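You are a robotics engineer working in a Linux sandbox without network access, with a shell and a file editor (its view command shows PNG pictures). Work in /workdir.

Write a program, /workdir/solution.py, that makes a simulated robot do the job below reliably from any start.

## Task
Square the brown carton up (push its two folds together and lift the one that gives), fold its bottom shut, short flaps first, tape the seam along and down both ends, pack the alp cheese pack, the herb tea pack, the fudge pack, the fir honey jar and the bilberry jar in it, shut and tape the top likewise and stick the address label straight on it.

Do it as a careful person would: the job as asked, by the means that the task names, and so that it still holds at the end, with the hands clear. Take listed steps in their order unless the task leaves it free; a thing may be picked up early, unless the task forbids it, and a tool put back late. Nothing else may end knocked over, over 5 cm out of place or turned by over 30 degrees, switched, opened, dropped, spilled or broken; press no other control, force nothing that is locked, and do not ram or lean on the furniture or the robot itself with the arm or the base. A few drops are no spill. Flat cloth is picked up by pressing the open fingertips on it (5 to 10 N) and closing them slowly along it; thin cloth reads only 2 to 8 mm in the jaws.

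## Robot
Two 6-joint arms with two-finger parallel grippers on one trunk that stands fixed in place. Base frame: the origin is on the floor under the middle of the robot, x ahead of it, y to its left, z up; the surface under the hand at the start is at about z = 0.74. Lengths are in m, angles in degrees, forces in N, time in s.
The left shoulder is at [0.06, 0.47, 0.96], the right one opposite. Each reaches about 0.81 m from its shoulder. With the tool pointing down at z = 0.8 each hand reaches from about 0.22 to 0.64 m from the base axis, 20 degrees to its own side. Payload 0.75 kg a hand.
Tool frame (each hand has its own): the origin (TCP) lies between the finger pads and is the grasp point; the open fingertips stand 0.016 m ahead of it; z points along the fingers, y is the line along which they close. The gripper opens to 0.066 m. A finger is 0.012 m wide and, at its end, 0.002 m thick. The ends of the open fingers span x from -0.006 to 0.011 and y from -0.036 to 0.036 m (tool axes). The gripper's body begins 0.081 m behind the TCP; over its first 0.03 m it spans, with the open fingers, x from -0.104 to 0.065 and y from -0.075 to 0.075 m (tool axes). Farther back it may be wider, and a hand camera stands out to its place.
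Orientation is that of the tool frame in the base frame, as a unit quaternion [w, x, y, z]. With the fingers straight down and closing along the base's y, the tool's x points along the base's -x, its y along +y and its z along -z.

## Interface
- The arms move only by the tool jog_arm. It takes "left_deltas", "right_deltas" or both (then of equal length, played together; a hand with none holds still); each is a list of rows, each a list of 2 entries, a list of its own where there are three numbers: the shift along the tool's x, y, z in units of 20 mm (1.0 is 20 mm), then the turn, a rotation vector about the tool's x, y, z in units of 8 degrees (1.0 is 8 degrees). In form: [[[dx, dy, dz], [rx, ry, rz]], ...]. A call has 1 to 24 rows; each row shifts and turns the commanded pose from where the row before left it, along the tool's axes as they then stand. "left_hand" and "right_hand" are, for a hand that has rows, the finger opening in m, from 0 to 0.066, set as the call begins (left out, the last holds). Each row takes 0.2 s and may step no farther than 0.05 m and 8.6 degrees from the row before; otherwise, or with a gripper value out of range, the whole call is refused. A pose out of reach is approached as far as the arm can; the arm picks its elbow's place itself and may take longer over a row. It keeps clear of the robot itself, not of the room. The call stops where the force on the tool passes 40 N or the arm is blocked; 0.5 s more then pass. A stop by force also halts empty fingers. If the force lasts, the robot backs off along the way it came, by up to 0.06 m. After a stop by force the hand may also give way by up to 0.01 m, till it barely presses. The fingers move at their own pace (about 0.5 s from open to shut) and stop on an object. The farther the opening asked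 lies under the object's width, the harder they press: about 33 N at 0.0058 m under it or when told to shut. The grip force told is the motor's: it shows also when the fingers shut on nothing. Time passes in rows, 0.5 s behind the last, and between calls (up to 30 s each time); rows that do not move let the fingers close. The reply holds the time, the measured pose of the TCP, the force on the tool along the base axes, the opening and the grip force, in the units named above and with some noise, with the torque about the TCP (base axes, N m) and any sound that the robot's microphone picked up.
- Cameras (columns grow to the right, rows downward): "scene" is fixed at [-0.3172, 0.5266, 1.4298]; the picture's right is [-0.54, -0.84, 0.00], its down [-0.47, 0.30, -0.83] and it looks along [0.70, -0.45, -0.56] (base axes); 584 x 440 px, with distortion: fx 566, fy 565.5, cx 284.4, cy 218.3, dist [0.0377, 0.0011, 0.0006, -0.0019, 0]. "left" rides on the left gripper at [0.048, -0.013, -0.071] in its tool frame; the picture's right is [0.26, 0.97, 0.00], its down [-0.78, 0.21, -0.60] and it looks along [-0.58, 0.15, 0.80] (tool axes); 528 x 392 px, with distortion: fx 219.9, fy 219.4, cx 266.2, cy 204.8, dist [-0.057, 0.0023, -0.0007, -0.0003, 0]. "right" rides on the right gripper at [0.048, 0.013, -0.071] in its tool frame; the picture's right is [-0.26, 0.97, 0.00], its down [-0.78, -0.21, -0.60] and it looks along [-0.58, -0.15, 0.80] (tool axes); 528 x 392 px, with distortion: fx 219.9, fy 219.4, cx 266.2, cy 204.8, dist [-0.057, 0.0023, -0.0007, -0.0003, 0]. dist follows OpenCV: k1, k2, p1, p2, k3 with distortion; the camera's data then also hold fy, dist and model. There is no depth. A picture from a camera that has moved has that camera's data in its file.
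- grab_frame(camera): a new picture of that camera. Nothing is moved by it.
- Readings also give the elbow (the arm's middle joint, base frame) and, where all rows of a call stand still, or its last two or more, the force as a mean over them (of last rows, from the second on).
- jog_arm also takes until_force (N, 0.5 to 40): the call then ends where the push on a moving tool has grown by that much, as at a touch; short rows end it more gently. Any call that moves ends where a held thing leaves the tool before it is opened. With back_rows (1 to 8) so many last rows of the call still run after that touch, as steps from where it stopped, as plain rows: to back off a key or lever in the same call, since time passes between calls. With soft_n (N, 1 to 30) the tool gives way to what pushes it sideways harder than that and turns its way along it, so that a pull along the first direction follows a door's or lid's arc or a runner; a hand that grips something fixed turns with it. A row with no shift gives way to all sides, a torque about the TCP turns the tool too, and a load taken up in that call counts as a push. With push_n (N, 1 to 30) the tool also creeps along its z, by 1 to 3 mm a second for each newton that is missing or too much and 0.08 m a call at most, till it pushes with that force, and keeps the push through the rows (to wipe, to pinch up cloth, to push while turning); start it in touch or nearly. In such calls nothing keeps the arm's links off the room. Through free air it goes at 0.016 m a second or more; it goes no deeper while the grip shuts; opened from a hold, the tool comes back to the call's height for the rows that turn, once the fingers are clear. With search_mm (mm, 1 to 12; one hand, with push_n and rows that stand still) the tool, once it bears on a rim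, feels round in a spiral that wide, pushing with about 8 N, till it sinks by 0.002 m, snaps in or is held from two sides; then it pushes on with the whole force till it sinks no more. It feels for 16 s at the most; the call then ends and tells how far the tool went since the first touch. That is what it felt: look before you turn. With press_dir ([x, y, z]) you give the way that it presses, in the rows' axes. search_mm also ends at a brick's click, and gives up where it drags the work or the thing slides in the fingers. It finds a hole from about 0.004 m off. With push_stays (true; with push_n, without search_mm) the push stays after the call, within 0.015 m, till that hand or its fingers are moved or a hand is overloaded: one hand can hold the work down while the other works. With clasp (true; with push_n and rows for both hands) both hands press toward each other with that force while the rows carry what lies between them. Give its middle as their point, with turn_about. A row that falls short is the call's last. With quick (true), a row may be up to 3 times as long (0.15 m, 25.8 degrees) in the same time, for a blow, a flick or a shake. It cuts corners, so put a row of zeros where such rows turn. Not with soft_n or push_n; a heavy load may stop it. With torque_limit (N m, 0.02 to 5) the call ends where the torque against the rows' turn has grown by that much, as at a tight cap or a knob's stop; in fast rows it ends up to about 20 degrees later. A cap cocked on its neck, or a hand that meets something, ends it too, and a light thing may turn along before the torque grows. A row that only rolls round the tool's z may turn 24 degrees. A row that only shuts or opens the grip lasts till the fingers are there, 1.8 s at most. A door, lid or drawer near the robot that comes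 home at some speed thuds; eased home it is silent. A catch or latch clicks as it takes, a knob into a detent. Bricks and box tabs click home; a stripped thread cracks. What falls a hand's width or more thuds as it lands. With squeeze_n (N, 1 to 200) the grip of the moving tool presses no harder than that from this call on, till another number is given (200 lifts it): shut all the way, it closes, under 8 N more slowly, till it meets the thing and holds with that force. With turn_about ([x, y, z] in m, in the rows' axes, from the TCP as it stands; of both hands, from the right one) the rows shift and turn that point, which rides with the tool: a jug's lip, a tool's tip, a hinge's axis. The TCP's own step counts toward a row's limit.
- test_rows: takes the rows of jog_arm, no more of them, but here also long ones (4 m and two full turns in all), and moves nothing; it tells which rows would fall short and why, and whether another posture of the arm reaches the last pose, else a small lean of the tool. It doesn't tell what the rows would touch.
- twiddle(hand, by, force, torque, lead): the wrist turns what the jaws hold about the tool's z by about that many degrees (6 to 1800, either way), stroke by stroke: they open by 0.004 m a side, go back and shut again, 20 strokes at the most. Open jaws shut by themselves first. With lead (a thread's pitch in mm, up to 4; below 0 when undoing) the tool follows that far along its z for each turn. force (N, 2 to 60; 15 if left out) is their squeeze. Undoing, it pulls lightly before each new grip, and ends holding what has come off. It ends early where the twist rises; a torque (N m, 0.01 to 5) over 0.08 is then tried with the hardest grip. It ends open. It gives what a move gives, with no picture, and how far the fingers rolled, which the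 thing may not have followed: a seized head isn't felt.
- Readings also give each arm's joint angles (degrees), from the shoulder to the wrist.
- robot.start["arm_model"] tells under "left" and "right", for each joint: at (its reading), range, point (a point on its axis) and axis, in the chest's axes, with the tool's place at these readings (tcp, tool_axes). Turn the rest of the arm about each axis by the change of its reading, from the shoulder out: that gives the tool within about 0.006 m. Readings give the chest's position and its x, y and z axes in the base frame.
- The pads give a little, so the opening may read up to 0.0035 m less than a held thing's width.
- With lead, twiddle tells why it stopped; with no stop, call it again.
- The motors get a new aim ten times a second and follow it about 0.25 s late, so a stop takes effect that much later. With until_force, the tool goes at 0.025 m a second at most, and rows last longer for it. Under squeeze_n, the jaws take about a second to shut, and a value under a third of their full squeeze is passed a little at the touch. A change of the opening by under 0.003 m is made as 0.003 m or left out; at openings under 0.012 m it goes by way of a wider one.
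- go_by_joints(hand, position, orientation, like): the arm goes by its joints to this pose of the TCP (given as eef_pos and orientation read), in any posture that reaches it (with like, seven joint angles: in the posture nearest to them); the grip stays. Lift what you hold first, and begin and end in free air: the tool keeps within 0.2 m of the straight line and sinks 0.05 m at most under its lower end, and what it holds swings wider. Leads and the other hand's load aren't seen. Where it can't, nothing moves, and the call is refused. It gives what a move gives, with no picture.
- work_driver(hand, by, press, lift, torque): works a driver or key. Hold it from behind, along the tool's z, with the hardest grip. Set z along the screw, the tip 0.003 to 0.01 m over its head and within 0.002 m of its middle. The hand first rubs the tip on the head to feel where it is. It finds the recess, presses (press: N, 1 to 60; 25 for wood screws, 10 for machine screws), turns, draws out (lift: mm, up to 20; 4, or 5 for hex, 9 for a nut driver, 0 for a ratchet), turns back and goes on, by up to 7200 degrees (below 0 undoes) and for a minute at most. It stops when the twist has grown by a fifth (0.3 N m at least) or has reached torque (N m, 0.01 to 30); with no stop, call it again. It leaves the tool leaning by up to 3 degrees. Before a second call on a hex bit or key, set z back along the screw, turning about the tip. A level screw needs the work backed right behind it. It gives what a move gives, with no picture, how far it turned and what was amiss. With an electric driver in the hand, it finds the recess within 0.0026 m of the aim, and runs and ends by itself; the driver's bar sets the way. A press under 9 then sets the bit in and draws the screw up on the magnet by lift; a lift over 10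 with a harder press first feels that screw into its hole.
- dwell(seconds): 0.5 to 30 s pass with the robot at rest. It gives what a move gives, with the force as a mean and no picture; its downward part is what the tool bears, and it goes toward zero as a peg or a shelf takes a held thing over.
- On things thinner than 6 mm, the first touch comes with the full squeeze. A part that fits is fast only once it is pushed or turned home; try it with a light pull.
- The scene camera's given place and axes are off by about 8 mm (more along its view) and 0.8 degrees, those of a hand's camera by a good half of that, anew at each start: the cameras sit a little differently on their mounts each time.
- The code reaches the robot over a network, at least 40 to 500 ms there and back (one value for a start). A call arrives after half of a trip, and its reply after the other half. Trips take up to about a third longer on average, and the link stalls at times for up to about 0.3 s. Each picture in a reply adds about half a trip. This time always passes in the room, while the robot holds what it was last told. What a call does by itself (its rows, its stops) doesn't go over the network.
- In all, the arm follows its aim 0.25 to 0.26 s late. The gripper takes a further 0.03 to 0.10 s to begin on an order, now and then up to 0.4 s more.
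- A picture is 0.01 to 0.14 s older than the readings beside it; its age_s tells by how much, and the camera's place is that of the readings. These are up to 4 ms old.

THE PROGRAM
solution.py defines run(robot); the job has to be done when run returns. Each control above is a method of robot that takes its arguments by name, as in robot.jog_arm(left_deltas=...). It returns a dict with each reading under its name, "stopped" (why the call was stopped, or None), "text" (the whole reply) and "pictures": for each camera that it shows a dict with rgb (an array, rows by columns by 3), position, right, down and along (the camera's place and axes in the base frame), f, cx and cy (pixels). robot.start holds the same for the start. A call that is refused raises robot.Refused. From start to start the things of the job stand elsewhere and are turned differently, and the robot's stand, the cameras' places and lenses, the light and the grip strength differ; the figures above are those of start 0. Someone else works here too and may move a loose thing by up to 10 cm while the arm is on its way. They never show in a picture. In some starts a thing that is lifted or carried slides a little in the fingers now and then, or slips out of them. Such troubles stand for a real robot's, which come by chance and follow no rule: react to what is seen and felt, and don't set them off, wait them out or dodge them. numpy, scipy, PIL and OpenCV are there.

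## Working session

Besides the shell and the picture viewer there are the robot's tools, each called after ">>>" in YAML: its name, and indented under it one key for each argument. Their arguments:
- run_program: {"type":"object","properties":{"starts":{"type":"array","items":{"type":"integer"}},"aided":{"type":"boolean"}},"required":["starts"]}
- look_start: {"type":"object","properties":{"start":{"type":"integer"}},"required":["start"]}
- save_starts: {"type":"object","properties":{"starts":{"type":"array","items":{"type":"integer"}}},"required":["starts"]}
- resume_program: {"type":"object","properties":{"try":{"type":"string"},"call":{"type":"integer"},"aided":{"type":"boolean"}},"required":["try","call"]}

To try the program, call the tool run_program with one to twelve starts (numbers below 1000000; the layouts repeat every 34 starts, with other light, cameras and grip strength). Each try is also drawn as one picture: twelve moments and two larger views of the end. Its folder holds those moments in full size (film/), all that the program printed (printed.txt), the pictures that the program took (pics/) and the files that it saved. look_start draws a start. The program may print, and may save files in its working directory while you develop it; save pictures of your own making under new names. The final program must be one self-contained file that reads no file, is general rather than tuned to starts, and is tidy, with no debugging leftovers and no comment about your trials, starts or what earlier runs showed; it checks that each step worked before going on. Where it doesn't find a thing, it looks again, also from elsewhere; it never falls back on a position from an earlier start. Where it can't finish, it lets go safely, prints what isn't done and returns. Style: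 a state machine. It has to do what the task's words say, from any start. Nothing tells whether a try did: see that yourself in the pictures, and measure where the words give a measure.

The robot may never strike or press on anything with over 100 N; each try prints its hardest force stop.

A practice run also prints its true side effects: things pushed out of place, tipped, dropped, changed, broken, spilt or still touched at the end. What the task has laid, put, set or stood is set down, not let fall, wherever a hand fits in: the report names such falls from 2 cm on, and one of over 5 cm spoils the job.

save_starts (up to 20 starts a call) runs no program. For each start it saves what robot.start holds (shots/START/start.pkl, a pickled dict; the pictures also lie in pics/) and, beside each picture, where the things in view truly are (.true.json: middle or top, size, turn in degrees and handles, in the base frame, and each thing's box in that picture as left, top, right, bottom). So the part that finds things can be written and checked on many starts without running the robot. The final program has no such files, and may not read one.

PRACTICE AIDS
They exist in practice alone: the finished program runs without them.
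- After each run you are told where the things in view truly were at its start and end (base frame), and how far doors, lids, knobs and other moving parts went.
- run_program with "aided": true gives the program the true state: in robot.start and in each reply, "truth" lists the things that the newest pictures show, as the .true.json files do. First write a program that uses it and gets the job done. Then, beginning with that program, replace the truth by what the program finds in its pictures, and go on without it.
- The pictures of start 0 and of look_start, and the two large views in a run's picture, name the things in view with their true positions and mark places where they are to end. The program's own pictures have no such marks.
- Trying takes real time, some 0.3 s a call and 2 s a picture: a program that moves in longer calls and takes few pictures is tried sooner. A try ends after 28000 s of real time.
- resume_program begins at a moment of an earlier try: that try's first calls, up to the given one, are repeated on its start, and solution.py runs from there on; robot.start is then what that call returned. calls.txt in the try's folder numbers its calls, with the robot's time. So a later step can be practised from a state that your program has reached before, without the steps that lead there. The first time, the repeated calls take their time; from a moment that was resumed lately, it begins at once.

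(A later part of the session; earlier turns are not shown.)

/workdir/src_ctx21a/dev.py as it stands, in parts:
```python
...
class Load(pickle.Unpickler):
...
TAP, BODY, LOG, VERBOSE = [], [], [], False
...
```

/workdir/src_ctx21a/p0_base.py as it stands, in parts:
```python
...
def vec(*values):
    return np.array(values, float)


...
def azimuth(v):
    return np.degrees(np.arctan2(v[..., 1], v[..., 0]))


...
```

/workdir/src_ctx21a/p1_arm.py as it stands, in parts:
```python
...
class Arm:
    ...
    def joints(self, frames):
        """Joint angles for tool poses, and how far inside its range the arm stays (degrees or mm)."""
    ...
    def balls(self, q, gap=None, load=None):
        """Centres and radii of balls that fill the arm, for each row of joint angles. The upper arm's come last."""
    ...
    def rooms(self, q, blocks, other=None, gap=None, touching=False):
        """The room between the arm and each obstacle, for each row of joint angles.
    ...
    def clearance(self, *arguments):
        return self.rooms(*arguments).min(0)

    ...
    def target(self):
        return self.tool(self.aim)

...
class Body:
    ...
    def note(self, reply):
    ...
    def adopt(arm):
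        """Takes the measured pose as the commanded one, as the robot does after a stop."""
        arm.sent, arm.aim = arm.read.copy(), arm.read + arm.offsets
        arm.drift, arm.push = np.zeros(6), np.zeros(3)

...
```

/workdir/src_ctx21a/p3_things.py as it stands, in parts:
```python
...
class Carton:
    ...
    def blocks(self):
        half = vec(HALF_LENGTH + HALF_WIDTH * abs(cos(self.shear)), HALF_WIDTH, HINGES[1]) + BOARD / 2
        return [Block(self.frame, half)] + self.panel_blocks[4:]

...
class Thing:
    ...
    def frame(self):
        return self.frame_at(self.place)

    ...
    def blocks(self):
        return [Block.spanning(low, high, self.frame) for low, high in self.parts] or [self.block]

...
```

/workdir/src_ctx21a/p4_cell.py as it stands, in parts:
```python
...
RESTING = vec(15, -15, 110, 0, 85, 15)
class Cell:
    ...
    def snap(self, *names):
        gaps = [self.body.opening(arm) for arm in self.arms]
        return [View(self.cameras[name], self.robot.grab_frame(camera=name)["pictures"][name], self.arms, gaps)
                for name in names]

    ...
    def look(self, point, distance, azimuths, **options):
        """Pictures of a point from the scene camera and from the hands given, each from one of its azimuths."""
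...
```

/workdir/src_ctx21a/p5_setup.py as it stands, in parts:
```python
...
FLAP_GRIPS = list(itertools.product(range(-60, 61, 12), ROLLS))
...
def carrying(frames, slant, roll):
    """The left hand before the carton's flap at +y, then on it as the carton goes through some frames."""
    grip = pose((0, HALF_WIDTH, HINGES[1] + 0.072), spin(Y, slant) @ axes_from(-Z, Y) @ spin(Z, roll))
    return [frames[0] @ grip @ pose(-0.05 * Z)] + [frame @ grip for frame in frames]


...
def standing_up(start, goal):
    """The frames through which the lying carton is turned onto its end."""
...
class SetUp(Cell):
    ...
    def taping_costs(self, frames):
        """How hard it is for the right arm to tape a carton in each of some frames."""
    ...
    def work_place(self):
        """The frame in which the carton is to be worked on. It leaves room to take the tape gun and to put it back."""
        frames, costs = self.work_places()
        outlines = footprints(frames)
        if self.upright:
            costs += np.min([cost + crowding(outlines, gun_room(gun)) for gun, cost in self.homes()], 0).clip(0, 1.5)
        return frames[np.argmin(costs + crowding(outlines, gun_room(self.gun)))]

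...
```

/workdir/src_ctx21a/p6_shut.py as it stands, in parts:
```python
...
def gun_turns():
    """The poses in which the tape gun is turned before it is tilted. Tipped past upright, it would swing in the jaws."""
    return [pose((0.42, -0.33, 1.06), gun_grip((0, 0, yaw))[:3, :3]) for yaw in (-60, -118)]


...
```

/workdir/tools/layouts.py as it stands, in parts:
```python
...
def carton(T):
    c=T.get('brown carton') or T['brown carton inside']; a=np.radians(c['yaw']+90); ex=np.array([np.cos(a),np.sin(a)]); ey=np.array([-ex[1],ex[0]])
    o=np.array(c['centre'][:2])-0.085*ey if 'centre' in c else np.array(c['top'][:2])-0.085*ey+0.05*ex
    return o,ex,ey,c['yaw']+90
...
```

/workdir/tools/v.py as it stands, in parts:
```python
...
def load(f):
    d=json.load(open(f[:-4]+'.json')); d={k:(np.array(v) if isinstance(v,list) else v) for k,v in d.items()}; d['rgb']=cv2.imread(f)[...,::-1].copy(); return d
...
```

```bash
cd /workdir && cat > exp/k.py <<'EOF'
def main(robot):
    job=Load(open('/workdir/runs/096_start121/snap_256.pkl','rb')).load(); BODY[:]=[job.body]
    job.body.note(robot.start)
    for a in job.arms: job.body.adopt(a)
    job.snap('right','scene')
    p=vec(0.62,-0.3,0.88)
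    for az in (60,110):
        try: job.look(p,0.3,{job.left:az+vec(0,15,-15,30)},elevations=(20,30,40,50))
        except Trouble as e: print(e)
    for n in 'red tape gun','label feeder','address label': print(TAP[0].truth.get(n))
    print(job.fixed[0].frame[:3,3],job.fixed[0].half,azimuth(job.fixed[0].frame[:3,0]))
EOF
bash tools/mk.sh k; sed -n 140,282p src/p3_things.py
```

```text
class Thing:
    """Something that stands on the table: how it looks, how big it is and where it was last seen."""
    name: str
    colour: str
    face: np.ndarray        # the level part of it that has this colour
    shape: np.ndarray
    low: np.ndarray         # two corners of a cuboid round it
    high: np.ndarray
    yaws: range
    outline: str = "anything"
    parts: tuple = ()       # smaller cuboids that fit it better
    squeeze: float = 15.0   # how hard it may be gripped
    place: np.ndarray = None
    slipped: bool = False   # whether it has fallen from a hand, and may have come to rest in any way
    toppled: bool = False

    @property
    def is_jar(self):
        return len(self.yaws) == 1

    def frame_at(self, place):
        return on_table(*place) @ (TOPPLED if self.toppled else np.eye(4))

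    @property
    def frame(self):
        return self.frame_at(self.place)

    @property
    def block(self):
        return Block.spanning(self.low, self.high, self.frame)

    @property
    def blocks(self):
        return [Block.spanning(low, high, self.frame) for low, high in self.parts] or [self.block]

    def moved(self, move):
        """The thing after a shift, and a turn about its middle."""
        swing = spin(Z, self.place[2]) - spin(Z, self.place[2] + move[2])
        return replace(self, place=self.place + move + swing @ (self.low + self.high) / 2)

    def find(self, views, region, hiders=(), least=0.55):
        """Looks for the thing over some cells of the grid and keeps its place. Tells whether it showed well enough."""
        best = least
        for outline in dict.fromkeys((self.outline, self.colour)):
            cells = region
            for _ in range(3):
                *guess, score = spot(views, self.colour, outline, self.face, self.yaws, 0.015, cells)
                if score < 0.15:
                    break
                result = fit(views, lambda values: placed(on_table(*values), self.shape), self.outline, guess,
                             (0.015, 0.015, 1e-3 if self.is_jar else 15), 0.012, 0.005, hiders, creases=True)
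                if result.support + score / 2 > best:
                    best, self.place = result.support + score / 2, result.values
                if best > 1.02:
                    return True
                cells = cells & ~near(vec(*guess), 0.04)
        return best > least

    def find_toppled(self, views, region, hiders):
        """Tells whether a jar shows on its side, and keeps its place then. The lid's rim has its colour, the neck has not."""
        def tint(frame, height):
            points = carry(frame, [0.025 * heading(angle) + height * Z for angle in range(135, 226, 9)])
            like, clear = np.concatenate([view.seen(self.colour, points) for view in views], 1)
            return like @ clear / (clear.sum() + 3)

        centre = spot(views, "anything", "anything", disc(0, 0, 0.035, 0.027), [0], 0.015, region)[:2]
        best, self.toppled = 0.88, False
        for yaw in range(0, 360, 30):
            result = fit(views, lambda values: placed(on_table(*values) @ TOPPLED, self.shape), "anything", (*centre, yaw),
                         (0.015, 0.015, 15), 0.012, 0.005, hiders, creases=True)
            frame = on_table(*result.values) @ TOPPLED
            score = result.support + tint(frame, 0.0445) - tint(frame, 0.034)
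            if score > best:
                best, self.place, self.toppled = score, result.values, True
        say('toppled', self.toppled, round(best, 2), self.place)
        return self.toppled


def pack(name, colour, length, width, height):
    low, high = vec(-length / 2, -width / 2, 0), vec(length / 2, width / 2, height)
    return Thing(name, colour, plate(low, high), cuboid(low, high), low, high, range(-90, 90, 10), squeeze=5.5)


def jar(name, colour):
    return Thing(name, colour, disc(0, 0, 0.049, 0.025), np.concatenate([cylinder(0.0255, 0.004, 0.049), disc(0, 0, 0.004, 0.0255)]),
                 vec(-0.026, -0.026, 0), vec(0.026, 0.026, 0.049), range(1))


def goods():
    return [pack("alp cheese pack", "yellow", 0.085, 0.052, 0.042), pack("herb tea pack", "green", 0.09, 0.05, 0.045),
            pack("fudge pack", "red", 0.08, 0.048, 0.032), jar("fir honey jar", "yellow"), jar("bilberry jar", "white")]


# The tape gun's frame has its origin on the side plate at the nose, z along the roller and x from the handle to the nose.
ROLL, ROLLER, ROLLER_RADIUS = vec(-0.112, 0.061, 0), vec(-0.006, 0.001, 0.029), 0.012
GUN = np.concatenate([
    cuboid((-0.294, 0.0235, 0.012), (-0.165, 0.0445, 0.046)),
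    placed(pose(ROLL), cylinder(0.0545, 0.004, 0.054)), placed(pose(ROLL), disc(0, 0, 0.004, 0.0545)),
    placed(pose(ROLLER), cylinder(ROLLER_RADIUS, -0.026, 0.027)), disc(*ROLLER[:2], 0.002, ROLLER_RADIUS),
    [((-0.06, 0.075, 0.005), (0.043, -0.08, 0), (0, 0, 0.048)),                 # the tape on its way to the roller
     ((-0.186, 0.075, 0.002), (0.106, 0, 0), (0, -0.058, 0)),                   # the side plate
     ((-0.003, 0.01, 0.002), (-0.077, 0.065, 0), (-0.1, 0, 0)),
     ((-0.186, 0.017, 0.002), (0.18, -0.02, 0), (0, 0.013, 0))]])
GUN_PARTS = (((-0.296, 0.022, 0), (-0.165, 0.047, 0.047)), ((-0.167, 0.01, 0), (-0.057, 0.095, 0.058)),
             ((-0.146, 0.005, 0), (-0.078, 0.116, 0.058)), ((-0.08, -0.015, 0), (0.015, 0.045, 0.058)))


def tape_gun():
    face = np.concatenate([plate((-0.294, 0.023), (-0.165, 0.045, 0.05)), disc(*ROLL[:2], 0.05, 0.048)])
    return Thing("tape gun", "red", face, GUN, vec(-0.296, -0.015, 0), vec(0.015, 0.117, 0.058), range(-60, 61, 4),
                 parts=GUN_PARTS)


# The label's frame has x along the label, from its free end toward the feeder's back.
FEEDER = 0.075
LABEL = plate((-0.057, -0.038), (0.057, 0.038, 0))


def address_label():
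    face = placed(pose(FEEDER * Z), LABEL)
    return Thing("address label", "white", face, face, vec(-0.035, -0.062, 0), vec(0.087, 0.062, FEEDER),
                 range(-60, 61, 6), "white")


def near(point, radius):
    """The cells of the grid round a point."""
    return np.linalg.norm(GRID[..., :2] - point[:2], axis=-1) < radius


def table_edge(views):
    """How far ahead the table begins."""
    table = plan_view(views, "table", TABLE)[:, np.abs(GRID[0, :, 1]) < 0.55] > 0.5
    return np.percentile(GRID[np.argmax(table[:, table.any(0)], 0), 0, 0], 25)


def leaflet_block(views, beyond):
    """The room that the leaflet takes up at the back of the table, found from the largest patch of white there."""
    white = np.uint8((plan_view(views, "white", TABLE + 0.005) > 0.5) & (GRID[..., 0] > beyond) & (np.abs(GRID[..., 1]) < 0.45))
    patches = cv2.connectedComponents(white)[1]
    largest = np.bincount(patches[white > 0], minlength=1).argmax()
    cells = GRID[cv2.morphologyEx(white * (patches == largest), cv2.MORPH_OPEN, np.ones((1, 17))) > 0]
    foot = cells[:, 0].min() if len(cells) else GRID[-1, 0, 0]
    return Block.spanning((0, -0.36, -0.1), (0.2, 0.36, 0.31), pose((foot - 0.01, 0, TABLE), spin(Y, 22)))
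```

>>> resume_program:
  try: "096_start121"
  call: 259
  aided: true

```text
start 121: the program ran to its end; ended at 452 s after 10 calls; force stops 2, the hardest at 40 N; side effects: w tape gun is still touched; picture: runs/097_start121/film.png
truly, at the start (base frame, m): brown carton middle [0.454, 0.193, 0.742], turned -85.0 degrees; alp cheese pack middle [0.413, 0.384, 0.761], turned 50.0 degrees; brown carton inside top [0.404, 0.189, 0.828], turned -85.0 degrees; herb tea pack middle [0.594, 0.365, 0.762], turned -34.0 degrees; fudge pack middle [0.616, 0.505, 0.756], turned 20.0 degrees; fir honey jar middle [0.458, 0.491, 0.764], turned 47.0 degrees; bilberry jar middle [0.714, 0.472, 0.764], turned -84.0 degrees; address label middle [0.527, -0.366, 0.815], turned -110.0 degrees; brown carton back bottom flap middle [0.37, 0.015, 0.752], turned to 0.0 degrees (shut 90.0, open 0.0); brown carton front bottom flap middle [0.355, 0.185, 0.742], turned to 0.0 degrees (shut 90.0, open 0.0); brown carton back wall middle [0.468, 0.023, 0.752], turned to 178.0 degrees (shut 90.0, open 0.0); brown carton left bottom flap middle [0.356, 0.22, 0.749], turned to 0.0 degrees (shut 90.0, open 0.0); brown carton left wall middle [0.451, 0.228, 0.749], turned to 2.0 degrees (shut 90.0, open 0.0); brown carton back top flap middle [0.567, 0.032, 0.752], turned to 0.0 degrees (shut 90.0, open 0.0); brown carton left top flap middle [0.546, 0.236, 0.749], turned to 0.0 degrees (shut 90.0, open 0.0); brown carton front top flap middle [0.552, 0.201, 0.742], turned to 0.0 degrees (shut 90.0, open 0.0)
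truly, at the end (base frame, m): brown carton middle [0.349, -0.148, 0.881], turned -28.0 degrees; alp cheese pack middle [0.413, 0.384, 0.761], turned 50.0 degrees; herb tea pack middle [0.594, 0.365, 0.762], turned -34.0 degrees; fudge pack middle [0.616, 0.505, 0.756], turned 20.0 degrees; fir honey jar middle [0.458, 0.491, 0.764], turned 47.0 degrees; bilberry jar middle [0.714, 0.472, 0.764], turned -84.0 degrees; address label middle [0.526, -0.366, 0.815], turned -109.0 degrees; red tape gun middle [0.602, -0.28, 0.941], turned -57.0 degrees; brown carton right bottom flap middle [0.463, -0.108, 0.934], turned to 88.9 degrees (shut 90.0, open 0.0); brown carton right wall middle [0.5, -0.13, 0.881], turned to 87.7 degrees (shut 90.0, open 0.0); brown carton back bottom flap middle [0.421, -0.027, 0.965], turned to 49.5 degrees (shut 90.0, open 0.0); brown carton back wall middle [0.437, 0.002, 0.881], turned to 92.3 degrees (shut 90.0, open 0.0); brown carton front bottom flap middle [0.364, -0.119, 0.965], turned to 49.2 degrees (shut 90.0, open 0.0); brown carton right top flap middle [0.5, -0.13, 0.787], turned to -0.0 degrees (shut 90.0, open 0.0); label feeder middle [0.551, -0.375, 0.777], turned -109.0 degrees; brown carton left bottom flap middle [0.323, -0.037, 0.934], turned to 88.8 degrees (shut 90.0, open 0.0)
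truly, parts that move: brown carton back bottom flap turns from 90 (shut) to 0 (open) degrees: 0 at the start, -2.5 to 90.3 on the way, 49.5 at the end; brown carton front bottom flap turns from 90 (shut) to 0 (open) degrees: 0 at the start, -1.5 to 90.3 on the way, 49.2 at the end; brown carton back wall turns from 90 (shut) to 0 (open) degrees: 178 at the start, 46.6 to 178 on the way, 92.3 at the end; brown carton left bottom flap turns from 90 (shut) to 0 (open) degrees: 0 at the start, 0 to 139.8 on the way, 88.8 at the end; brown carton left wall turns from 90 (shut) to 0 (open) degrees: 2 at the start, 2 to 133.4 on the way, 87.7 at the end; brown carton back top flap turns from 90 (shut) to 0 (open) degrees: 0 at the start, -0.7 to 3 on the way, 1.9 at the end; brown carton left top flap turns from 90 (shut) to 0 (open) degrees: 0 at the start, 0 to 0 on the way, 0 at the end; brown carton front top flap turns from 90 (shut) to 0 (open) degrees: 0 at the start, -0.3 to 4.8 on the way, 0.8 at the end
```

```bash
cd /workdir && cut -c1-300 runs/097_start121/printed.txt | head; ls runs/097_start121/pics | grep png | tr '\n' ' '; python3 - <<'EOF'
import cv2,glob,numpy as np
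fs=sorted(f for f in glob.glob('/workdir/runs/097_start121/pics/*.png'))[-6:]
ims=[cv2.resize(cv2.imread(f),(480,356)) for f in fs]
cv2.imwrite('/workdir/tmp/m.png',np.vstack([np.hstack(ims[:3]),np.hstack(ims[3:])]))
EOF
```

```text
{'name': 'red tape gun', 'centre': [0.602, -0.28, 0.941], 'size': [0.307, 0.125, 0.058], 'yaw': -57.0, 'tilt': 55, 'foot_top_z': [0.791, 1.091], 'handles': [[0.559, -0.245, 1.019]], 'n': 10}
{'name': 'label feeder', 'centre': [0.551, -0.375, 0.777], 'size': [0.12, 0.118, 0.075], 'yaw': -109.0, 'tilt': 0, 'foot_top_z': [0.74, 0.815], 'n': 10}
{'name': 'address label', 'centre': [0.526, -0.366, 0.815], 'size': [0.076, 0.114, 0.0], 'yaw': -109.0, 'tilt': 0, 'foot_top_z': [0.814, 0.816], 'n': 10}
[0.877 0.    0.8  ] [0.1   0.36  0.205] 0.0
calls 10 real 27s cpu 1s
                                                                                                                                                                                                                                                                                                            
297_right.png 298_scene.png 302_left.png 303_scene.png 305_left.png 306_scene.png 
```

View /workdir/tmp/m.png

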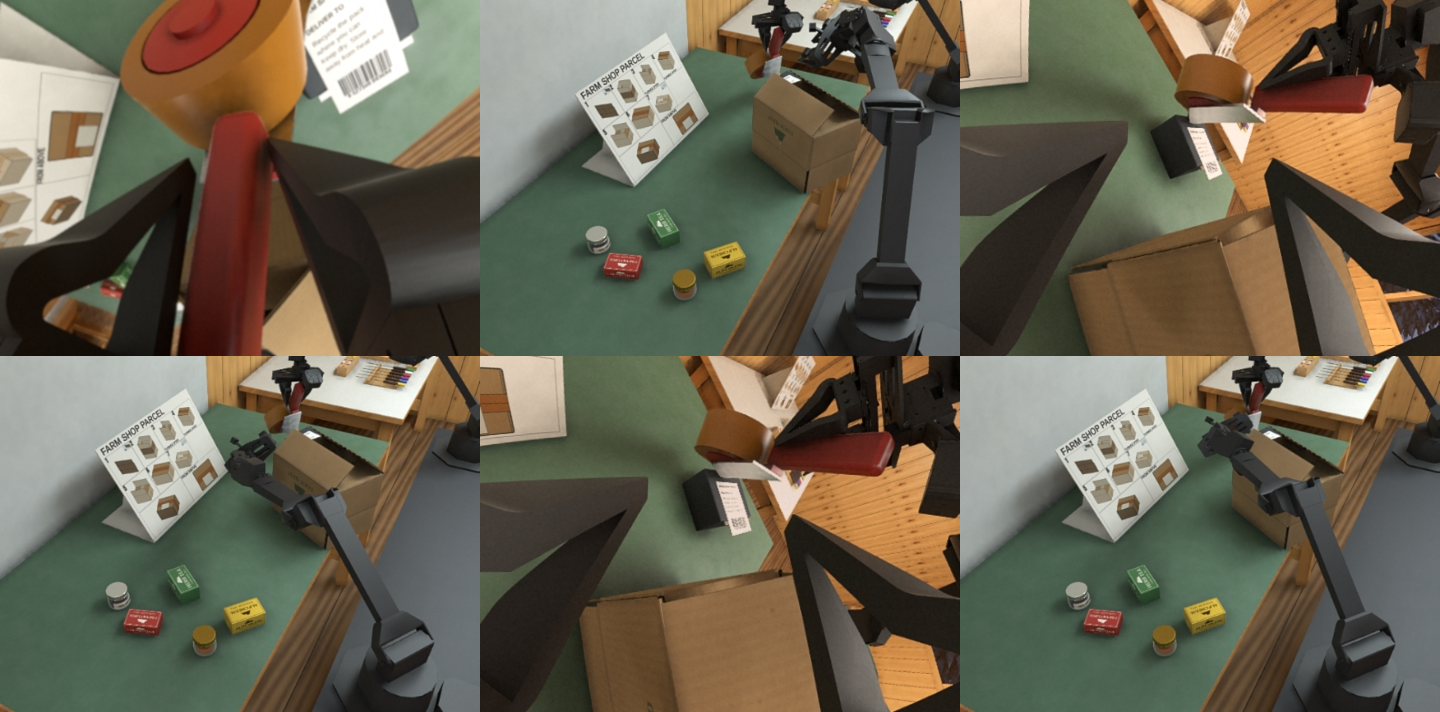

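```bash
cd /workdir && sed -n 60,120p tools/off.py; cat > tmp/a1.py <<'EOF'
exec(open('/workdir/tools/off.py').read())
j=snap('096_start121',248)
r=j.right
print('tilt',np.degrees(np.arccos(r.target[2,:3]@r.upward)), 'rooms',r.rooms(r.aim,j.blocks(),j.left.balls(j.left.aim)).ravel())
print('goal', r.rooms(r.joints(gun_turns()[-1])[0],j.blocks(),j.left.balls(j.left.aim)).ravel(), np.degrees(np.arccos(gun_turns()[-1][2,:3]@r.upward)))
print('tapecost',j.taping_costs([j.carton.frame]), j.edge, j.carton.frame[:3,3])
j=snap('096_start124',111)
goal=j.work_place(); print(goal[:3,3],azimuth(goal[:3,0]), j.carton.frame[:3,3], j.flat)
fr=standing_up(j.carton.frame,goal)
for g in FLAP_GRIPS:
    q,m=j.left.joints(np.array(carrying(fr,*g)))
    if m.min()>-12: print(g,m.round(),j.left.clearance(q,j.blocks(carton=False),j.right.balls(RESTING),0.04,True).min().round(3), np.abs(np.diff(q,axis=0)).max().round())
EOF
python3 tmp/a1.py
```

```text
        t=T.get(g.name if g is not c.gun else 'red tape gun')
        if not t: c.missing.append(g.name); continue
        F=on_table(*t['centre'][:2],t['yaw']+90*(g is c.label))
        if g is c.gun: F=F@pose((0.141,-0.051,0))
        g.place=np.r_[F[:2,3],wrap(azimuth(F[:3,0]))]; c.loose.append(g)
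    foot=T['leaflet']['centre'][0]-0.115 if 'leaflet' in T else 0.66
    c.edge=foot-0.42; c.fixed=[Block.spanning((0,-0.36,-0.1),(0.2,0.36,0.31),pose((foot-0.01,0,TABLE),spin(Y,22)))]
    if L['leaflet'] is not None: c.edge=L['edge']; c.fixed[0].frame=L['leaflet']
    M=pickle.load(open('/workdir/tmp/lay2.pkl','rb'))[st]
    if L['leaflet'] is None:
        if 'leaflet' not in T:
            foot=max(M['leaflet'][0,3]-0.12,max(g.place[0] for g in c.goods)+0.07,c.flat[0]+0.24); c.fixed=[Block.spanning((0,-0.36,-0.1),(0.2,0.36,0.31),pose((foot-0.01,0,TABLE),spin(Y,22)))]
        c.edge=M['edge']
    if c.gun.place is None and M['gun'] is not None: c.gun.place=M['gun']; c.loose.append(c.gun)
    if c.gun.place is None: c.gun.place=c.flat+(0.18,-0.34,0); c.gun.place[2]=0; c.loose.append(c.gun)
    c.gun_home=None
    for a in c.arms: a.aim=RESTING.copy()
    return c
class _Load(pickle.Unpickler):
    def persistent_load(s,name): return None if name=='tap' else globals()[name]
def snap(run,n): return _Load(open(f'/workdir/runs/{run}/snap_{n}.pkl','rb')).load()
def say(*a): print(' '.join(' '.join(map(str,a)).split()).replace('[ ','[').replace('. ',' ').replace('.]',']'))
def rig(run):
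    r=Rig(run); ex=pickle.load(open(r.dir+'/extra.pkl','rb'))
    for a,o in zip(r.arms,ex['offsets']): a.offsets=o
    for c,(k,t) in zip(r.cams,ex['cams']): c.correction,c.table_colour=k,t
    r.fits=ex['fits']; r.upto=lambda n,k=3:[r.view(i) for i in [i for i,e in enumerate(r.shots) if e['n']<=n][-k:]]; return r
tilt 96.25393914952446 rooms [0.182 0.608 0.619 0.62  0.478 0.514 0.165 0.042 0.205 0.059 0.048 0.051 0.31  0.137 0.109 0.133 0.36  0.514 0.183 0.289 0.159]
goal [0.331 0.814 0.797 0.818 0.694 0.689 0.114 0.136 0.219 0.137 0.143 0.217 0.311 0.195 0.197 0.345 0.145 0.452 0.114 0.16  0.155] 57.15103841196102
tapecost [3.502] 0.32999999999999985 [ 0.398 -0.068  0.882]
[ 0.35  -0.05   0.882] 155.0 [ 0.413 -0.019  0.828] [  0.38   -0.098 -22.485]
(-60, 0) [28. 24. 33.  2. 13.  8. 10. 13. 28. 26.] 0.056 317.0
(-60, 180) [28. 24. 37. 22. 13.  8. 10. 13. 28. 26.] 0.07 272.0
(-48, 0) [ 6.  3. 15.  5.  2. 17. 28. 30. 35. 31.] 0.053 253.0
(-48, 180) [ 6.  3. 15.  5.  2. 17. 13. 12. 35. 31.] 0.053 311.0
(-36, 0) [-5. -6. -8. -3. 11. 33. 42. 44. 48. 42.] 0.029 100.0
(-36, 180) [-5. -6. -8. -3. 11. 18.  7.  4. 31. 35.] 0.029 325.0
(-24, 0) [19. 15. 25. 13. 27. 42.  5. 20. 41. 41.] 0.012 61.0
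(-24, 180) [19. 15. 25.  1. 11. 13.  5. -0. 23. 24.] 0.012 329.0
```

```bash
cd /workdir && cat src/p7_pack.py
```

```text
# ---------------------------------------------------------------- turning over and packing

CLASP = 13
TURNING = vec(0.37, -0.03, 0.97)
FLOOR = -HINGES[0] + BOARD / 2
# Where the goods go: along and across the seam, their turn, and tilts of the hand that are easy there.
# They stand staggered, which leaves room for the fingers.
SLOTS = {"alp cheese pack": (-0.068, -0.026, 0, (-30, -18, 18, 30)), "herb tea pack": (0.07, -0.031, 90, (-24, -12, 0, 12)),
         "fudge pack": (0.008, 0.037, 90, (-18, -6, 6)), "fir honey jar": (-0.062, 0.044, 0, (-30, -18, 18)),
         "bilberry jar": (0.07, 0.05, 0, (-30, -12, 12))}
TILTS = range(-36, 37, 6)
RIGHTING = (-54, -45, -36, 36, 45, 54)      # the tilts from its axis at which a toppled jar can be taken and stood up
SPLAYED = -46               # where the top flaps rest once they are bent outward
PACKING = Carton(on_table(*TOP_PLACE) @ pose(SITTING * Z), upper=np.full(4, float(SPLAYED)))


def clasping(frame, arm, pitch, height, back, swing, roll):
    """The open hand with one of the carton's upright corners between its fingertips."""
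    slant = (52 if arm.name == "left" else 45) + swing
    outward, across = heading(-slant), heading(90 - slant)
    point = vec(END, -SIDE, height) + (back - OPEN / 2 * sin(2 * slant)) * outward + OPEN / 2 * cos(2 * slant) * across
    axes = spin(across, pitch) @ axes_from(-outward, -across) @ spin(Z, roll)
    return frame @ pose(axes=spin(Z, 90 + 90 * arm.mirror)) @ at_tip(point, axes)


def diagonal(frame):
    """The direction from the corner that the right hand clasps to that of the left."""
    return frame[:3, :3] @ unit(vec(END, -SIDE, 0))


def gripping(thing, turn, tilt, lean=0):
    """The hand across a thing, in that thing's frame. It tilts along the thing and leans across it."""
    height = thing.high[2] / 2 if thing.toppled else thing.high[2] - 0.011
    return pose(height * Z, spin(Z, turn) @ spin(Y, tilt) @ spin(X, lean) @ DOWN) @ pose(-0.009 * Z)


def taking(thing, place, grasp):
    """The hand over a thing at a place on the table, and round it."""
    return [shifted(thing.frame_at(place) @ grasp, up * Z) for up in (0.06, 0)]


def turns_of(thing):
    """The turns that leave a thing's outline as it is."""
    return range(0, 360, 15 if thing.is_jar else 180)


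class Pack(Shut):
    """The steps from the taped bottom to the filled carton."""

    turned = None           # the carton as it is to stand once it is turned over
    packed = 0              # how many of the goods are in it
    taken = None            # the thing in the left hand
    grasp = None            # the hand's frame in that of the thing

    def lead_clasped(self, legs, height):
        """Clasps two corners of the carton, leads it along some legs and lets go.

        Each leg is a list of the carton's frames, each with the share of its full slope that a hand has there.
        """
        body, stages = self.body, [stage for leg in legs for stage in leg]

        def hand(arm, stage, pitch, *option, back=0.0):
            return clasping(stage[0], arm, pitch * stage[1], height, back, *option)

        def ranking(arm):
            return self.ranked(arm, lambda *option: [hand(arm, stages[0], *option, back=0.05)]
                               + [hand(arm, stage, *option) for stage in stages] + [hand(arm, stages[-1], *option, back=0.05)],
                               itertools.product((35, 22, 48), (0, -8, 8), ROLLS),
                               self.blocks(carton=False), lambda pitch, swing, _: abs(pitch - 35) / 50 + abs(swing) / 20, gap=OPEN)

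        def hands(leg, back=0.0):
            return {arm: [hand(arm, stage, *option, back=back) for stage in leg] for arm, option in chosen.items()}

        def squeeze(stage, force):
            return {arm: arm.mirror * force * diagonal(stage[0]) for arm in self.arms}

        chosen = self.choose_pair(*map(ranking, self.arms), (OPEN, OPEN), lambda left, right: abs(left[0] - right[0]) / 50)
        starts = {arm: way[0] for arm, way in hands(stages[:1], 0.02).items()}
        self.approach(starts, dict.fromkeys(starts, OPEN), {arm: -0.04 * start[:3, 2] for arm, start in starts.items()},
                      self.confirm_carton)
        body.move(hands(stages[:1]), rows=8, rest=2, push=squeeze(stages[0], CLASP))
        for leg in legs:
            slack = sum((arm.where - arm.target)[:3, 3] @ unit(arm.push) for arm in self.arms)
            say('slack', round(slack, 4), true_box())
            if slack > 0.014:
                raise Trouble("the carton is not between the hands")
            body.move(hands(leg), step=0.015, turn=5, push=squeeze(leg[-1], CLASP))
        body.move(hands(stages[-1:], 0.005), rows=6, push=squeeze(stages[-1], 0))
        body.move(hands(stages[-1:], 0.05), step=0.015)

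    def slide(self, goal):
        """Slides the standing carton to another frame."""
        start = self.carton.frame
        frames = between(shifted(start, 0.004 * Z), shifted(goal, 0.004 * Z), np.linspace(0, 1, 5))
        self.lead_clasped([[(start, -1)] + [(frame, -1) for frame in frames] + [(shifted(goal, -0.003 * Z), -1)]], 0.015)
        self.carton.frame = goal
        self.inspect(0.02, (1, 6, 1, 6))

    def draw(self, goal):
        """Draws the standing carton to another frame by one of its upright flaps."""
        start = self.carton.frame
        turned = pose(start[:3, 3] + 0.3 * (goal - start)[:3, 3], goal[:3, :3])
        self.carry_carton([start, *between(shifted(start, 0.002 * Z), shifted(turned, 0.002 * Z), np.linspace(0, 1, 6)), goal, goal])
        self.carton.frame = goal

    def bring_back(self):
        """After a mishap, brings the carton back if it has been pushed far, and names the state to go on with."""
        if self.attempt < 2:
            self.inspect(0.03, 8)
            start, goal = self.carton.frame, self.work_place()
            if np.linalg.norm((start - goal)[:2, 3]) > 0.045 or abs(turn_between(start, goal)[2]) > 25:
                (self.draw if abs(self.carton.upper[1]) < 8 else self.slide)(goal)
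        return self.task

    def place_for_taping(self):
        """Slides the carton back to its place, should it have got out of the tape gun's reach, or too close to something."""
        self.inspect(0.02, (1, 6, 1, 6), SHUT)
        frames = self.carton.frame, self.work_place()
        now, there = self.taping_costs(frames) + self.standing_costs(frames) + crowding(footprints(frames), gun_room(self.gun))
        say('place costs', round(now, 2), round(there, 2))
        if now > max(0.7, there + 0.3) and self.attempt < 3:
            self.slide(frames[1])

    def tidy_gun(self):
        """Brings the tape gun back to where it belongs if it lies too far off, and first makes room for it."""
        for _ in range(3):
            off = np.linalg.inv(self.gun_home.block.frame) @ self.gun.block.frame
            say('gun off', off[:2, 3], azimuth(off[:3, 0]))
            if np.linalg.norm(off[:2, 3]) < 0.04 and abs(azimuth(off[:3, 0])) < 26:
                return
            self.find_gun()
            start = self.carton.frame
            shifts = vec(*itertools.product(np.arange(-2, 7) / 100, np.arange(0, 13) / 100, [0]))
            frames = [shifted(start, shift) for shift in shifts]
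            outlines, costs = footprints(frames), self.standing_costs(frames) + [effort(shift) for shift in shifts]
            gun, costs = min(((gun, costs + cost + crowding(outlines, gun_room(gun))) for gun, cost in self.homes()),
                             key=lambda home: home[1].min())
            if shifts[costs.argmin()].any():
                self.slide(frames[costs.argmin()])
            self.shift_gun(gun.place)
        raise Trouble("the tape gun does not stay where it is put")

    def turning_place(self):
        """A point on the table round which the carton can turn without meeting anything."""
        points = vec(*itertools.product(np.arange(35, 45) / 100, np.arange(-10, 9) / 100, [TABLE + 0.005]))
        clear = np.min([block.distance(points) for block in self.blocks(carton=False)], 0) - np.hypot(END, SIDE)
        return points[np.argmin(np.linalg.norm(points[:, :2] - (0.37, -0.02), axis=1) + 3 * np.maximum(0.025 - clear, 0)
                                + 9 * np.maximum(self.edge + 0.08 - points[:, 0], 0)), :2]

    def turn_over(self):
        """Lifts the carton by two opposite corners and turns it about the line between them."""
        self.inspect(0.02, 2)
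        start, end = self.carton.frame, vec(*self.turning_place(), TABLE + SITTING)
        middle, yaw = TURNING + (end - TURNING) * (0.6, 0.6, 0), 90 - azimuth(diagonal(start))
        rising = [(pose(start[:3, 3] + (middle - start[:3, 3]) * (k * k, k * k, k), spin(Z, yaw * k * k) @ start[:3, :3]), k / 2 - 1)
                  for k in np.linspace(0, 1, 5)]
        turning = [(pose(middle, spin(Y, angle) @ rising[-1][0][:3, :3]), -cos(angle) / 2) for angle in range(15, 181, 15)]
        axes = turning[-1][0][:3, :3]
        sinking = [(pose(end + (middle - end) * (k * k, k * k, k) - 0.002 * Z, axes), 1 - k / 2) for k in (0.7, 0.4, 0.1, 0)]
        self.turned = Carton(pose(end, axes @ spin(X, 180)), lower=np.full(4, 90.0))
        self.lead_clasped([rising[:2], rising[2:], turning, sinking], -0.02)
        self.carton = self.turned
        self.inspect(0.02)
        self.upright, self.turned = True, None

    def find_turned(self):
        """After a mishap, finds out which way up the carton stands, and names the state to go on with."""
        centre = self.carton.frame[:2, 3]
        guesses = [("turn_over", Carton(on_table(*centre, yaw) @ pose(STANDING * Z), upper=np.full(4, 90.0))) for yaw in (90, 150)]
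        guesses += [("align", self.turned)] if self.turned else []
        state, self.carton = self.likeliest(guesses)
        self.upright = state == "align"
        return state

    def align(self):
        """Brings the open carton to where it is to be packed and taped."""
        for _ in range(3):
            self.inspect(0.02)
            start, goal = self.carton.frame, self.work_place()
            if np.linalg.norm((start - goal)[:2, 3]) < 0.012 and abs(turn_between(start, goal)[2]) < 5:
                return
            self.draw(goal)
        raise Trouble("the carton does not stay where it is put")

    def splay(self):
        """Bends the top flaps outward, out of the hand's way."""
        if self.attempt:
            self.measure_flaps(0, 1, 2, 3)
        for first, flaps in (1, {self.left: 3, self.right: 1}), (0, {self.left: 0, self.right: 2}):
            angles = self.carton.upper[first::2]
            if max(angles) > -30:
                stages = [(angle, 0.068) for angle in np.linspace(max(angles) + 4, -88, 10)]
                self.push_flaps({arm: (flap, stages) for arm, flap in flaps.items()}, 1, 10)
                self.carton.upper[first::2] = SPLAYED
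        self.measure_flaps(0, 1, 2, 3)
        if max(self.carton.upper) > -30:
            raise Trouble("a flap still stands in the way")

    def slot(self, thing, turn=0, skew=0):
        """The frame in which a thing is let go in the carton. It may be skewed, to stand on one edge."""
        along, across, yaw, _ = SLOTS[thing.name]
        rest = pose((along, across, FLOOR + 0.02 + thing.high[1] * abs(sin(skew))), spin(Z, yaw + turn) @ spin(X, skew))
        return self.carton.frame @ rest @ pose(-0.02 * Z)

    def ways_in(self, thing, grasp):
        """The ranked ways to put a thing into its slot. The flaps give way, so they count as splayed farther."""
        def way(turn, skew):
            return [shifted(self.slot(thing, turn, skew) @ grasp, up * Z) for up in (0.125, 0.05, 0.004)]

        blocks = replace(self.carton, upper=self.carton.upper - 15).panel_blocks[:8]
        blocks += [Block.spanning(other.low, other.high, self.slot(other)) for other in self.goods[:self.packed]]
        return self.ranked(self.left, way, itertools.product(turns_of(thing), (0, -6, 6, -12, 12)), blocks,
                           lambda _, skew: abs(skew) / 30, gap=2 * thing.high[1] + 0.008, touching=self.taken is thing)

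    def taking_cost(self, thing, place):
        """How hard it will be to take a thing from a place, once the open carton stands ready."""
        blocks = self.blocks(thing, carton=False) + [Block(block.frame, block.half + 0.008) for block in PACKING.blocks]
        tilts = RIGHTING if thing.toppled else SLOTS[thing.name][3]
        ways = [taking(thing, place, gripping(thing, turn, tilt)) for turn in turns_of(thing) for tilt in tilts]
        return self.rate(self.left, ways, blocks, gap=OPEN, touching=self.taken is thing)[0].min()

    def take(self, thing, slants, dislike):
        """Takes up a thing with the left hand, at the easiest of some slants."""
        body, left = self.body, self.left
        carton = replace(self.carton, upper=self.carton.upper - 15).blocks if self.carton else []
        grip = self.choose(left, lambda *grip: taking(thing, thing.place, gripping(thing, *grip)),
                           [(turn, *slant) for turn in turns_of(thing) for slant in slants], self.blocks(thing, carton=False) + carton,
                           lambda _, *slant: dislike(*slant), gap=OPEN, touching=False)
        say(thing.name, grip)
        self.grasp = gripping(thing, *grip)
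        above, goal = taking(thing, thing.place, self.grasp)
        self.approach({left: goal}, {left: OPEN}, {left: 0.06 * Z}, lambda: self.confirm_thing(thing), 0.012)
        body.grip(left, 0, squeeze_n=thing.squeeze)
        body.stay(left, rows=3)
        self.hold_thing(thing)
        self.check_grip()
        body.move({left: shifted(above, 0.02 * Z)}, step=0.012)

    def put_aside(self):
        """Sets the thing in the left hand down on the table, at the nearest free place from which it is easy to take.

        A toppled jar is stood up if it is held from the side of its lid. Otherwise it is laid so that it can be.
        """
        body, left, thing = self.body, self.left, self.taken
        thing.toppled = thing.toppled and -self.grasp[2, 2] < cos(max(RIGHTING) + 1)
        blocks = self.blocks()
        points = [vec(x, y, TABLE + 0.005) for x in np.arange(max(self.edge + 0.07, 0.28), 0.56, 0.025)
                  for y in np.arange(0.22, 0.53, 0.025)]
        clear = {tuple(point[:2]): room(point, blocks) for point in points}
        points = sorted(clear, key=lambda point: np.linalg.norm(point - left.tip[:2]) + 8 * max(0.11 - clear[point], 0))
        places = [(*point, yaw) for point in points[:40] if clear[point] > 0.06 for yaw in range(0, 360, 30)]
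        place = self.choose(left, lambda *place: taking(thing, place, self.grasp), places, blocks,
                            lambda *place: 4 * self.taking_cost(thing, place) + points.index(place[:2]) / 60,
                            gap=OPEN, touching=True)
        above, goal = taking(thing, place, self.grasp)
        say('aside', thing.name, np.round(place, 2), self.taking_cost(thing, place))
        self.approach({left: shifted(goal, 0.003 * Z)}, {}, {left: 0.06 * Z}, self.check_grip, 0.008)
        self.check_grip()
        body.grip(left, OPEN, squeeze_n=200)
        thing.place = vec(*place)
        self.loose.append(thing)
        self.hold_thing(None)
        body.move({left: above})

    def shift_thing(self, thing):
        if thing.toppled:
            self.take(thing, [(side * tilt, 0) for side in (-1, 1) for tilt in range(36, 136, 9)],
                      lambda tilt, _: 0 if tilt in RIGHTING else 1.5 + abs(abs(tilt) - 90) / 60)
        else:
            self.take(thing, list(itertools.product(range(-42, 43, 6), (0, -8, 8, -16, 16))),
                      lambda tilt, lean: abs(tilt) / 60 + abs(lean) / 20)
        self.put_aside()

    def find_goods(self, thing):
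        """Takes a close look at one of the goods. After a mishap a jar may lie on its side, and is then stood up."""
        for _ in range(5):
            if not (thing.is_jar and (thing.slipped or self.attempt) and self.lies_toppled(thing)):
                return self.find_thing(thing, self.left)
            self.shift_thing(thing)
        raise Trouble(f"the {thing.name} does not stay upright")

    def gather(self):
        """While the table is still flat, moves the goods that would be hard to take once the open carton stands there."""
        def awkward(thing):
            return self.taking_cost(thing, thing.place) > 1.3

        if self.taken:
            self.put_aside()
        for thing in self.goods:
            if (thing.slipped or awkward(thing)) and self.attempt < 3:
                self.find_goods(thing)
                if awkward(thing):
                    self.shift_thing(thing)

    def pick(self):
        """Takes up the next of the goods at a tilt that also suits its slot. Failing that, it is moved to a better place."""
        thing = self.goods[self.packed]
        if self.taken:
            self.put_aside()
        self.find_goods(thing)
        costs = {}
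        for tilt in TILTS:
            with suppress(Trouble):
                costs[tilt, 0] = self.ways_in(thing, gripping(thing, 0, tilt))[0][0]
        try:
            self.take(thing, costs, lambda tilt, _: costs[tilt, 0] + abs(tilt) / 100)
        except NoWay:
            self.shift_thing(thing)
            raise

    def hold_thing(self, thing):
        """Notes that the left hand holds a thing, or nothing any more."""
        self.taken = thing
        if thing is None:
            return self.left.hold()
        reach = thing.high[0] - thing.high[1]
        self.left.hold(np.linalg.inv(self.grasp), vec(*[(x, 0, thing.high[2] / 2, 0.031) for x in (-reach, 0, reach)]),
                       1.5, 130 if thing.toppled else 40)
        self.loose.remove(thing)

    def holds_thing(self):
        """Whether the opening is the thing's width, or the height of a pack that has fallen on its side."""
        sizes = vec(2 * self.taken.high[1], self.taken.high[2])[:1 + self.taken.slipped]
        return np.abs(self.body.opening(self.left) + 0.001 - sizes).min() < 0.005

    def check_grip(self):
        if not self.holds_thing():
            raise Trouble(f"the {self.taken.name} is not in the hand")

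    def lose_thing(self):
        """Notes that the thing has slipped out of the hand: into the carton, or else to be sought below it."""
        self.taken.place[:2], self.taken.slipped = self.left.tip[:2], True
        if self.upright and np.all(np.abs(within(self.carton.frame, self.left.tip)[:2]) < (END - 0.015, SIDE - 0.015)):
            self.packed += 1
        else:
            self.loose.append(self.taken)
        self.hold_thing(None)

    def put(self):
        """Sets the thing in the left hand down in its slot."""
        body, left, thing = self.body, self.left, self.taken
        if thing is None:
            return self.after_packing()
        self.check_grip()
        self.inspect(flaps=3)
        self.travel({self.right: RESTING})
        goal = shifted(self.slot(thing, *self.ways_in(thing, self.grasp)[0][1]) @ self.grasp, 0.004 * Z)
        self.approach({left: shifted(goal, 0.062 * Z)}, {}, {left: 0.06 * Z}, self.confirm_carton)
        self.check_grip()
        body.trim(left)
        idle = body.force(left)[2]
        body.move({left: goal}, step=0.008, rest=2)
        say('lag', ((left.where - left.target)[:3, 3] * 1000).round(), body.force(left))
        if 1000 * (left.where - left.target)[2, 3] + body.force(left)[2] - idle > 17:
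            raise Trouble(f"the {thing.name} does not go down into its slot")
        self.check_grip()
        body.grip(left, 2 * thing.high[1] + 0.008, squeeze_n=200)
        self.hold_thing(None)
        self.packed += 1
        body.move({left: [shifted(goal, 0.11 * Z), left.drawn_in(shifted(goal, 0.15 * Z))]}, step=0.015)
        say('put', thing.name, true_thing(self, thing))
        return self.after_packing()

    def after_packing(self):
        return "pick" if self.packed < len(self.goods) else "fold_short_flaps"
```

```bash
cd /workdir && cat src/p8_label.py; grep -n -B3 -A12 'peel_label' runs/096_start129/printed.txt | cut -c1-200 | head -50
```

```text
# ---------------------------------------------------------------- labelling

LABEL_PLACE = vec(0, 0.04, TOP)
LABEL_BALLS = vec(*itertools.product((-0.03, 0.03), (-0.015, 0.015), (-0.01,), (0.04,)))


def pinch_point(yaw):
    """Where the label is taken: near one of the two corners that stand out from the feeder."""
    return vec(-0.046, -0.019 * np.sign(yaw), 0)


def pinching(yaw, pitch, roll):
    """The right hand at a corner of the label, in the label's frame."""
    return at_tip(pinch_point(yaw), spin(Z, yaw) @ spin(Y, pitch) @ axes_from(X, Z) @ spin(Z, roll))


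def laid(yaw):
    """The label's frame on the carton, turned so that the corner in the hand lies toward the right arm."""
    return pose(LABEL_PLACE, spin(Z, 180 * (yaw > 0)))


class Label(Pack):
    """The steps that bring the address label from its feeder onto the carton."""

    pinch = None            # the hand's yaw, pitch and roll on the label, while it holds that
    pinched_at = None       # the hand's pose as it took it

    def peel_label(self):
        body, right, label = self.body, self.right, self.label
        self.find_thing(label, right)
        frame = label.frame @ pose(FEEDER * Z)

        def way(*option):
            grip = frame @ pinching(*option)
            return [shifted(grip, -0.035 * heading(label.place[2] + option[0])), grip] + [
                shifted(grip, frame[:3, :3] @ (ahead, 0, up))
                for ahead, up in ((0, 0.01), (0.003, 0.025), (0.01, 0.045), (0.025, 0.07), (0.04, 0.1), (0.04, 0.16))]

        def dislike(yaw, pitch, roll):
            laying = self.carton.frame @ laid(yaw) @ pinching(yaw, pitch - 15, roll)
            cost = self.rate(right, [[shifted(laying, 0.1 * Z), laying]], self.blocks(carton=False), gap=0)[0][0]
            return cost + abs(abs(yaw) - 65) / 30 + (pitch - 35) / 20 + 0.3 * (yaw > 0)

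        options = itertools.product((-65, -50, -75, -35, 65, 50, 75, 35), (35, 45), ROLLS)
        pinch = self.choose(right, way, options, self.blocks(label), dislike, gap=0.03)
        say('pinch', pinch)
        poses = way(*pinch)
        self.approach({right: poses[0]}, {right: 0.03}, {right: 0.06 * Z}, lambda: self.confirm_thing(label))
        body.trim(right)
        body.move({right: poses[1]}, step=0.008)
        body.grip(right, 0)
        body.move({right: poses[2:]}, step=0.008)
        self.pinch, self.pinched_at = pinch, poses[1]
        right.hold(np.linalg.inv(pinching(*pinch)), LABEL_BALLS, 0, 60)

    def release_label(self):
        self.pinch = None
        self.right.hold()

    def return_label(self):
        """Lays the label back on its feeder."""
        self.approach({self.right: shifted(self.pinched_at, 0.005 * Z)}, {}, {self.right: 0.1 * Z}, step=0.008)
        self.body.grip(self.right, 0.012)
        self.release_label()
        self.body.move({self.right: self.right.target @ pose(-0.08 * Z)}, step=0.008)

    def sight_label(self, grip):
        """Sees the label hang from the right hand over the carton. Tells how it has slid in the fingers."""
        frame = self.right.where @ np.linalg.inv(grip)
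        views = self.look(frame[:3, 3] - 0.05 * Z, 0.25, {self.left: range(90, 181, 15)}, elevations=(50, 65))

        def slid(x, y, twist, *droop):
            return pose(corner + (x, y, 0), rotation(droop) @ spin(Z, twist)) @ pose(-corner)

        corner, sag = pinch_point(self.pinch[0]), 32 * heading(0.88 * self.pinch[0] + 90)
        result = max((fit(views, lambda values: placed(frame @ slid(*values), LABEL), "white", np.r_[0, 0, twist, sag],
                          (0.005, 0.005, 8, 10, 10, 1e-3), 0.02, 0.005) for twist in (0, -18, 18)),
                     key=lambda result: result.support)
        say('hanging', result.values, round(result.support, 2), true_label(self))
        if result.support < 0.25:
            self.release_label()
            raise Trouble("the label is not in the hand", then="peel_label")
        return slid(*result.values[:3], 0, 0, 0)

    def stick_label(self):
        """Lays the label on, and holds it down with the left hand while the right one draws out from under it."""
        body, right = self.body, self.right
        if self.pinch is None:
            return
        self.inspect(0.02, 1)
        yaw, pitch, roll = self.pinch
        frame, grip = self.carton.frame @ laid(yaw), pinching(yaw, pitch - 15, roll)
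        self.travel({right: shifted(frame @ grip, 0.1 * Z)})
        hand = frame @ np.linalg.inv(self.sight_label(grip)) @ grip
        self.confirm_carton()
        body.move({right: shifted(hand, 0.06 * Z)})
        body.trim(right)
        body.move({right: shifted(hand, 0.006 * Z)}, step=0.006)
        self.release_label()
        self.press_down([at_tip(carry(laid(yaw), 0.035 * X), leaning(lean, toward) @ spin(Z, roll))
                         for lean in (35, 25, 45) for toward in (-60, -30) for roll in ROLLS], 0, 5, right.balls(right.aim))
        body.grip(right, 0.012)
        back = -heading(azimuth(hand[:3, 2]))
        body.move({right: [shifted(hand, 0.008 * Z + 0.015 * back), shifted(hand, 0.008 * Z + 0.06 * back),
                           shifted(hand, 0.05 * Z + 0.1 * back)]}, step=0.006)
        self.lift_left()

    def find_label(self):
        """Where the label lies on the carton: how far along and across the seam, and its turn."""
        views = self.inspect(0.02, 1)

        def lying_on_top(values):
            return placed(self.carton.frame @ pose((*values[:2], TOP), spin(Z, values[2])), LABEL)

        result = fit(views, lying_on_top, "white", (*LABEL_PLACE[:2], 0), (0.02, 0.02, 12), 0.03, 0.005)
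        say('label', result.values, round(result.support, 2), true_label(self))
        if result.support < 0.25:
            raise Trouble("the label does not show on the carton", then="peel_label")
        return result.values

    def press_label(self):
        """Dabs the label down all over, since a rub would drag the carton along, and checks how it lies."""
        body, right = self.body, self.right
        along, across, turn = self.find_label()
        frame = self.carton.frame @ pose((along, across, TOP), spin(Z, turn))
        self.travel({self.left: RESTING})

        def way(lean, roll):
            return [frame @ at_tip(x * X, spin(Y, lean) @ DOWN @ spin(Z, roll)) for x in (0, 0.023, 0.046, -0.023, -0.046)]

        dabs = way(*self.choose(right, way, itertools.product((0, 15, 30), ROLLS), self.blocks(carton=False), gap=0.05))
        self.approach({right: shifted(dabs[0], 0.012 * Z)}, {right: 0.015}, {right: 0.05 * Z}, self.confirm_carton)
        for gap in 0.015, 0.052:
            body.grip(right, gap)
            for dab in dabs:
                body.move({right: [shifted(dab, 0.012 * Z), shifted(dab, 0.002 * Z)]}, step=0.012, rest=0)
                body.stay(right, rows=2, rest=2, push={right: -4 * Z})
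                body.move({right: shifted(dab, 0.012 * Z)}, rows=2, rest=0, push={right: 0 * Z})
        body.move({right: shifted(right.target, 0.06 * Z)})
        turn = self.find_label()[2]
        if abs(turn) > 8:
            print(f"Not done: the label is on, but askew by {abs(turn):.0f} degrees.")
247-[763 1358s] far end [33 33 35 35]
248-[763 1358s] seam [57 58 54 57 61 62 62 61 63 63 62 58 54 48 50 56 58 61 63]
249-[763 1358s] near end [72 70 67 67]
250:[763 1358s] peel_label
251-[767 1367s] thing address label [0.317 -0.556 -4.017] ([0.32, -0.553, 0.815], -94.0)
252-[767 1367s] pinch (-65, 35, 180)
253-[771 1372s] confirm address label [-0.002 -0.001] 0.86 85
254-      REACH 772 right hand out of reach, approached as far as the arm can: row 3 (row 3: the arm would meet the robot's body; short by 0.005 m and 0.0 degrees)
255-While trying to peel the label off: a pose was out of reach.
256:[772 1374s] TROUBLE [('peel_label', 2672), ('approach', 1416), ('move', 430)]
257:[776 1380s] peel_label
258-[779 1386s] thing address label [0.318 -0.555 -3.961] ([0.32, -0.553, 0.815], -94.0)
259-[779 1386s] pinch (-65, 35, 180)
260-[783 1391s] confirm address label [-0.002 -0.001] 0.84 112
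261-      REACH 784 right hand out of reach, approached as far as the arm can: row 4 (row 4: the arm would meet the robot's body; short by 0.012 m and 0.0 degrees)
262-While trying to peel the label off: a pose was out of reach.
263:[784 1394s] TROUBLE [('peel_label', 2672), ('approach', 1416), ('move', 430)]
264:[788 1400s] peel_label
265-[791 1405s] thing address label [0.318 -0.556 -4.006] ([0.32, -0.553, 0.815], -94.0)
266-[791 1405s] pinch (-75, 35, 180)
267-[795 1410s] confirm address label [-0.002 -0 ] 0.79 99
268-[804 1429s] stick_label
269-[807 1431s] box [0.371 -0.015 0.798] az 156 sh 92 [91 86 90 90] sup 0.84 | true [0.371 -0.015 0.797] az 157 up 1.00 bT90 bW92 fT90 lT90 lW88 rT90 rW88
270-[812 1445s] hanging [0.001 -0.001 -0.102 25.407 11.934 0 ] 0.77 [2 45 71] yaw -3 tilt 34 [0.896, 0.958]
271-[815 1445s] confirm carton [0 -0.001] 0.74 229
272-[825 1470s] press_label
273-[829 1474s] box [0.373 -0.016 0.798] az 156 sh 91 [91 86 90 90] sup 0.87 | true [0.372 -0.015 0.797] az 157 up 1.00 bT90 bW92 fT90 lT90 lW88 rT90 rW88
274-[829 1474s] label [0 0.039 -0.428] 0.93 [1 40 -2] yaw -1 tilt 0 [0.855, 0.856]
275-[834 1483s] confirm carton [0 0.001] 0.89 252
276-[874 1539s] box [0.372 -0.014 0.798] az 156 sh 92 [91 87 90 90] sup 0.81 | true [0.372 -0.015 0.797] az 157 up 1.00 bT90 bW92 fT90 lT90 lW88 rT90 rW88
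```

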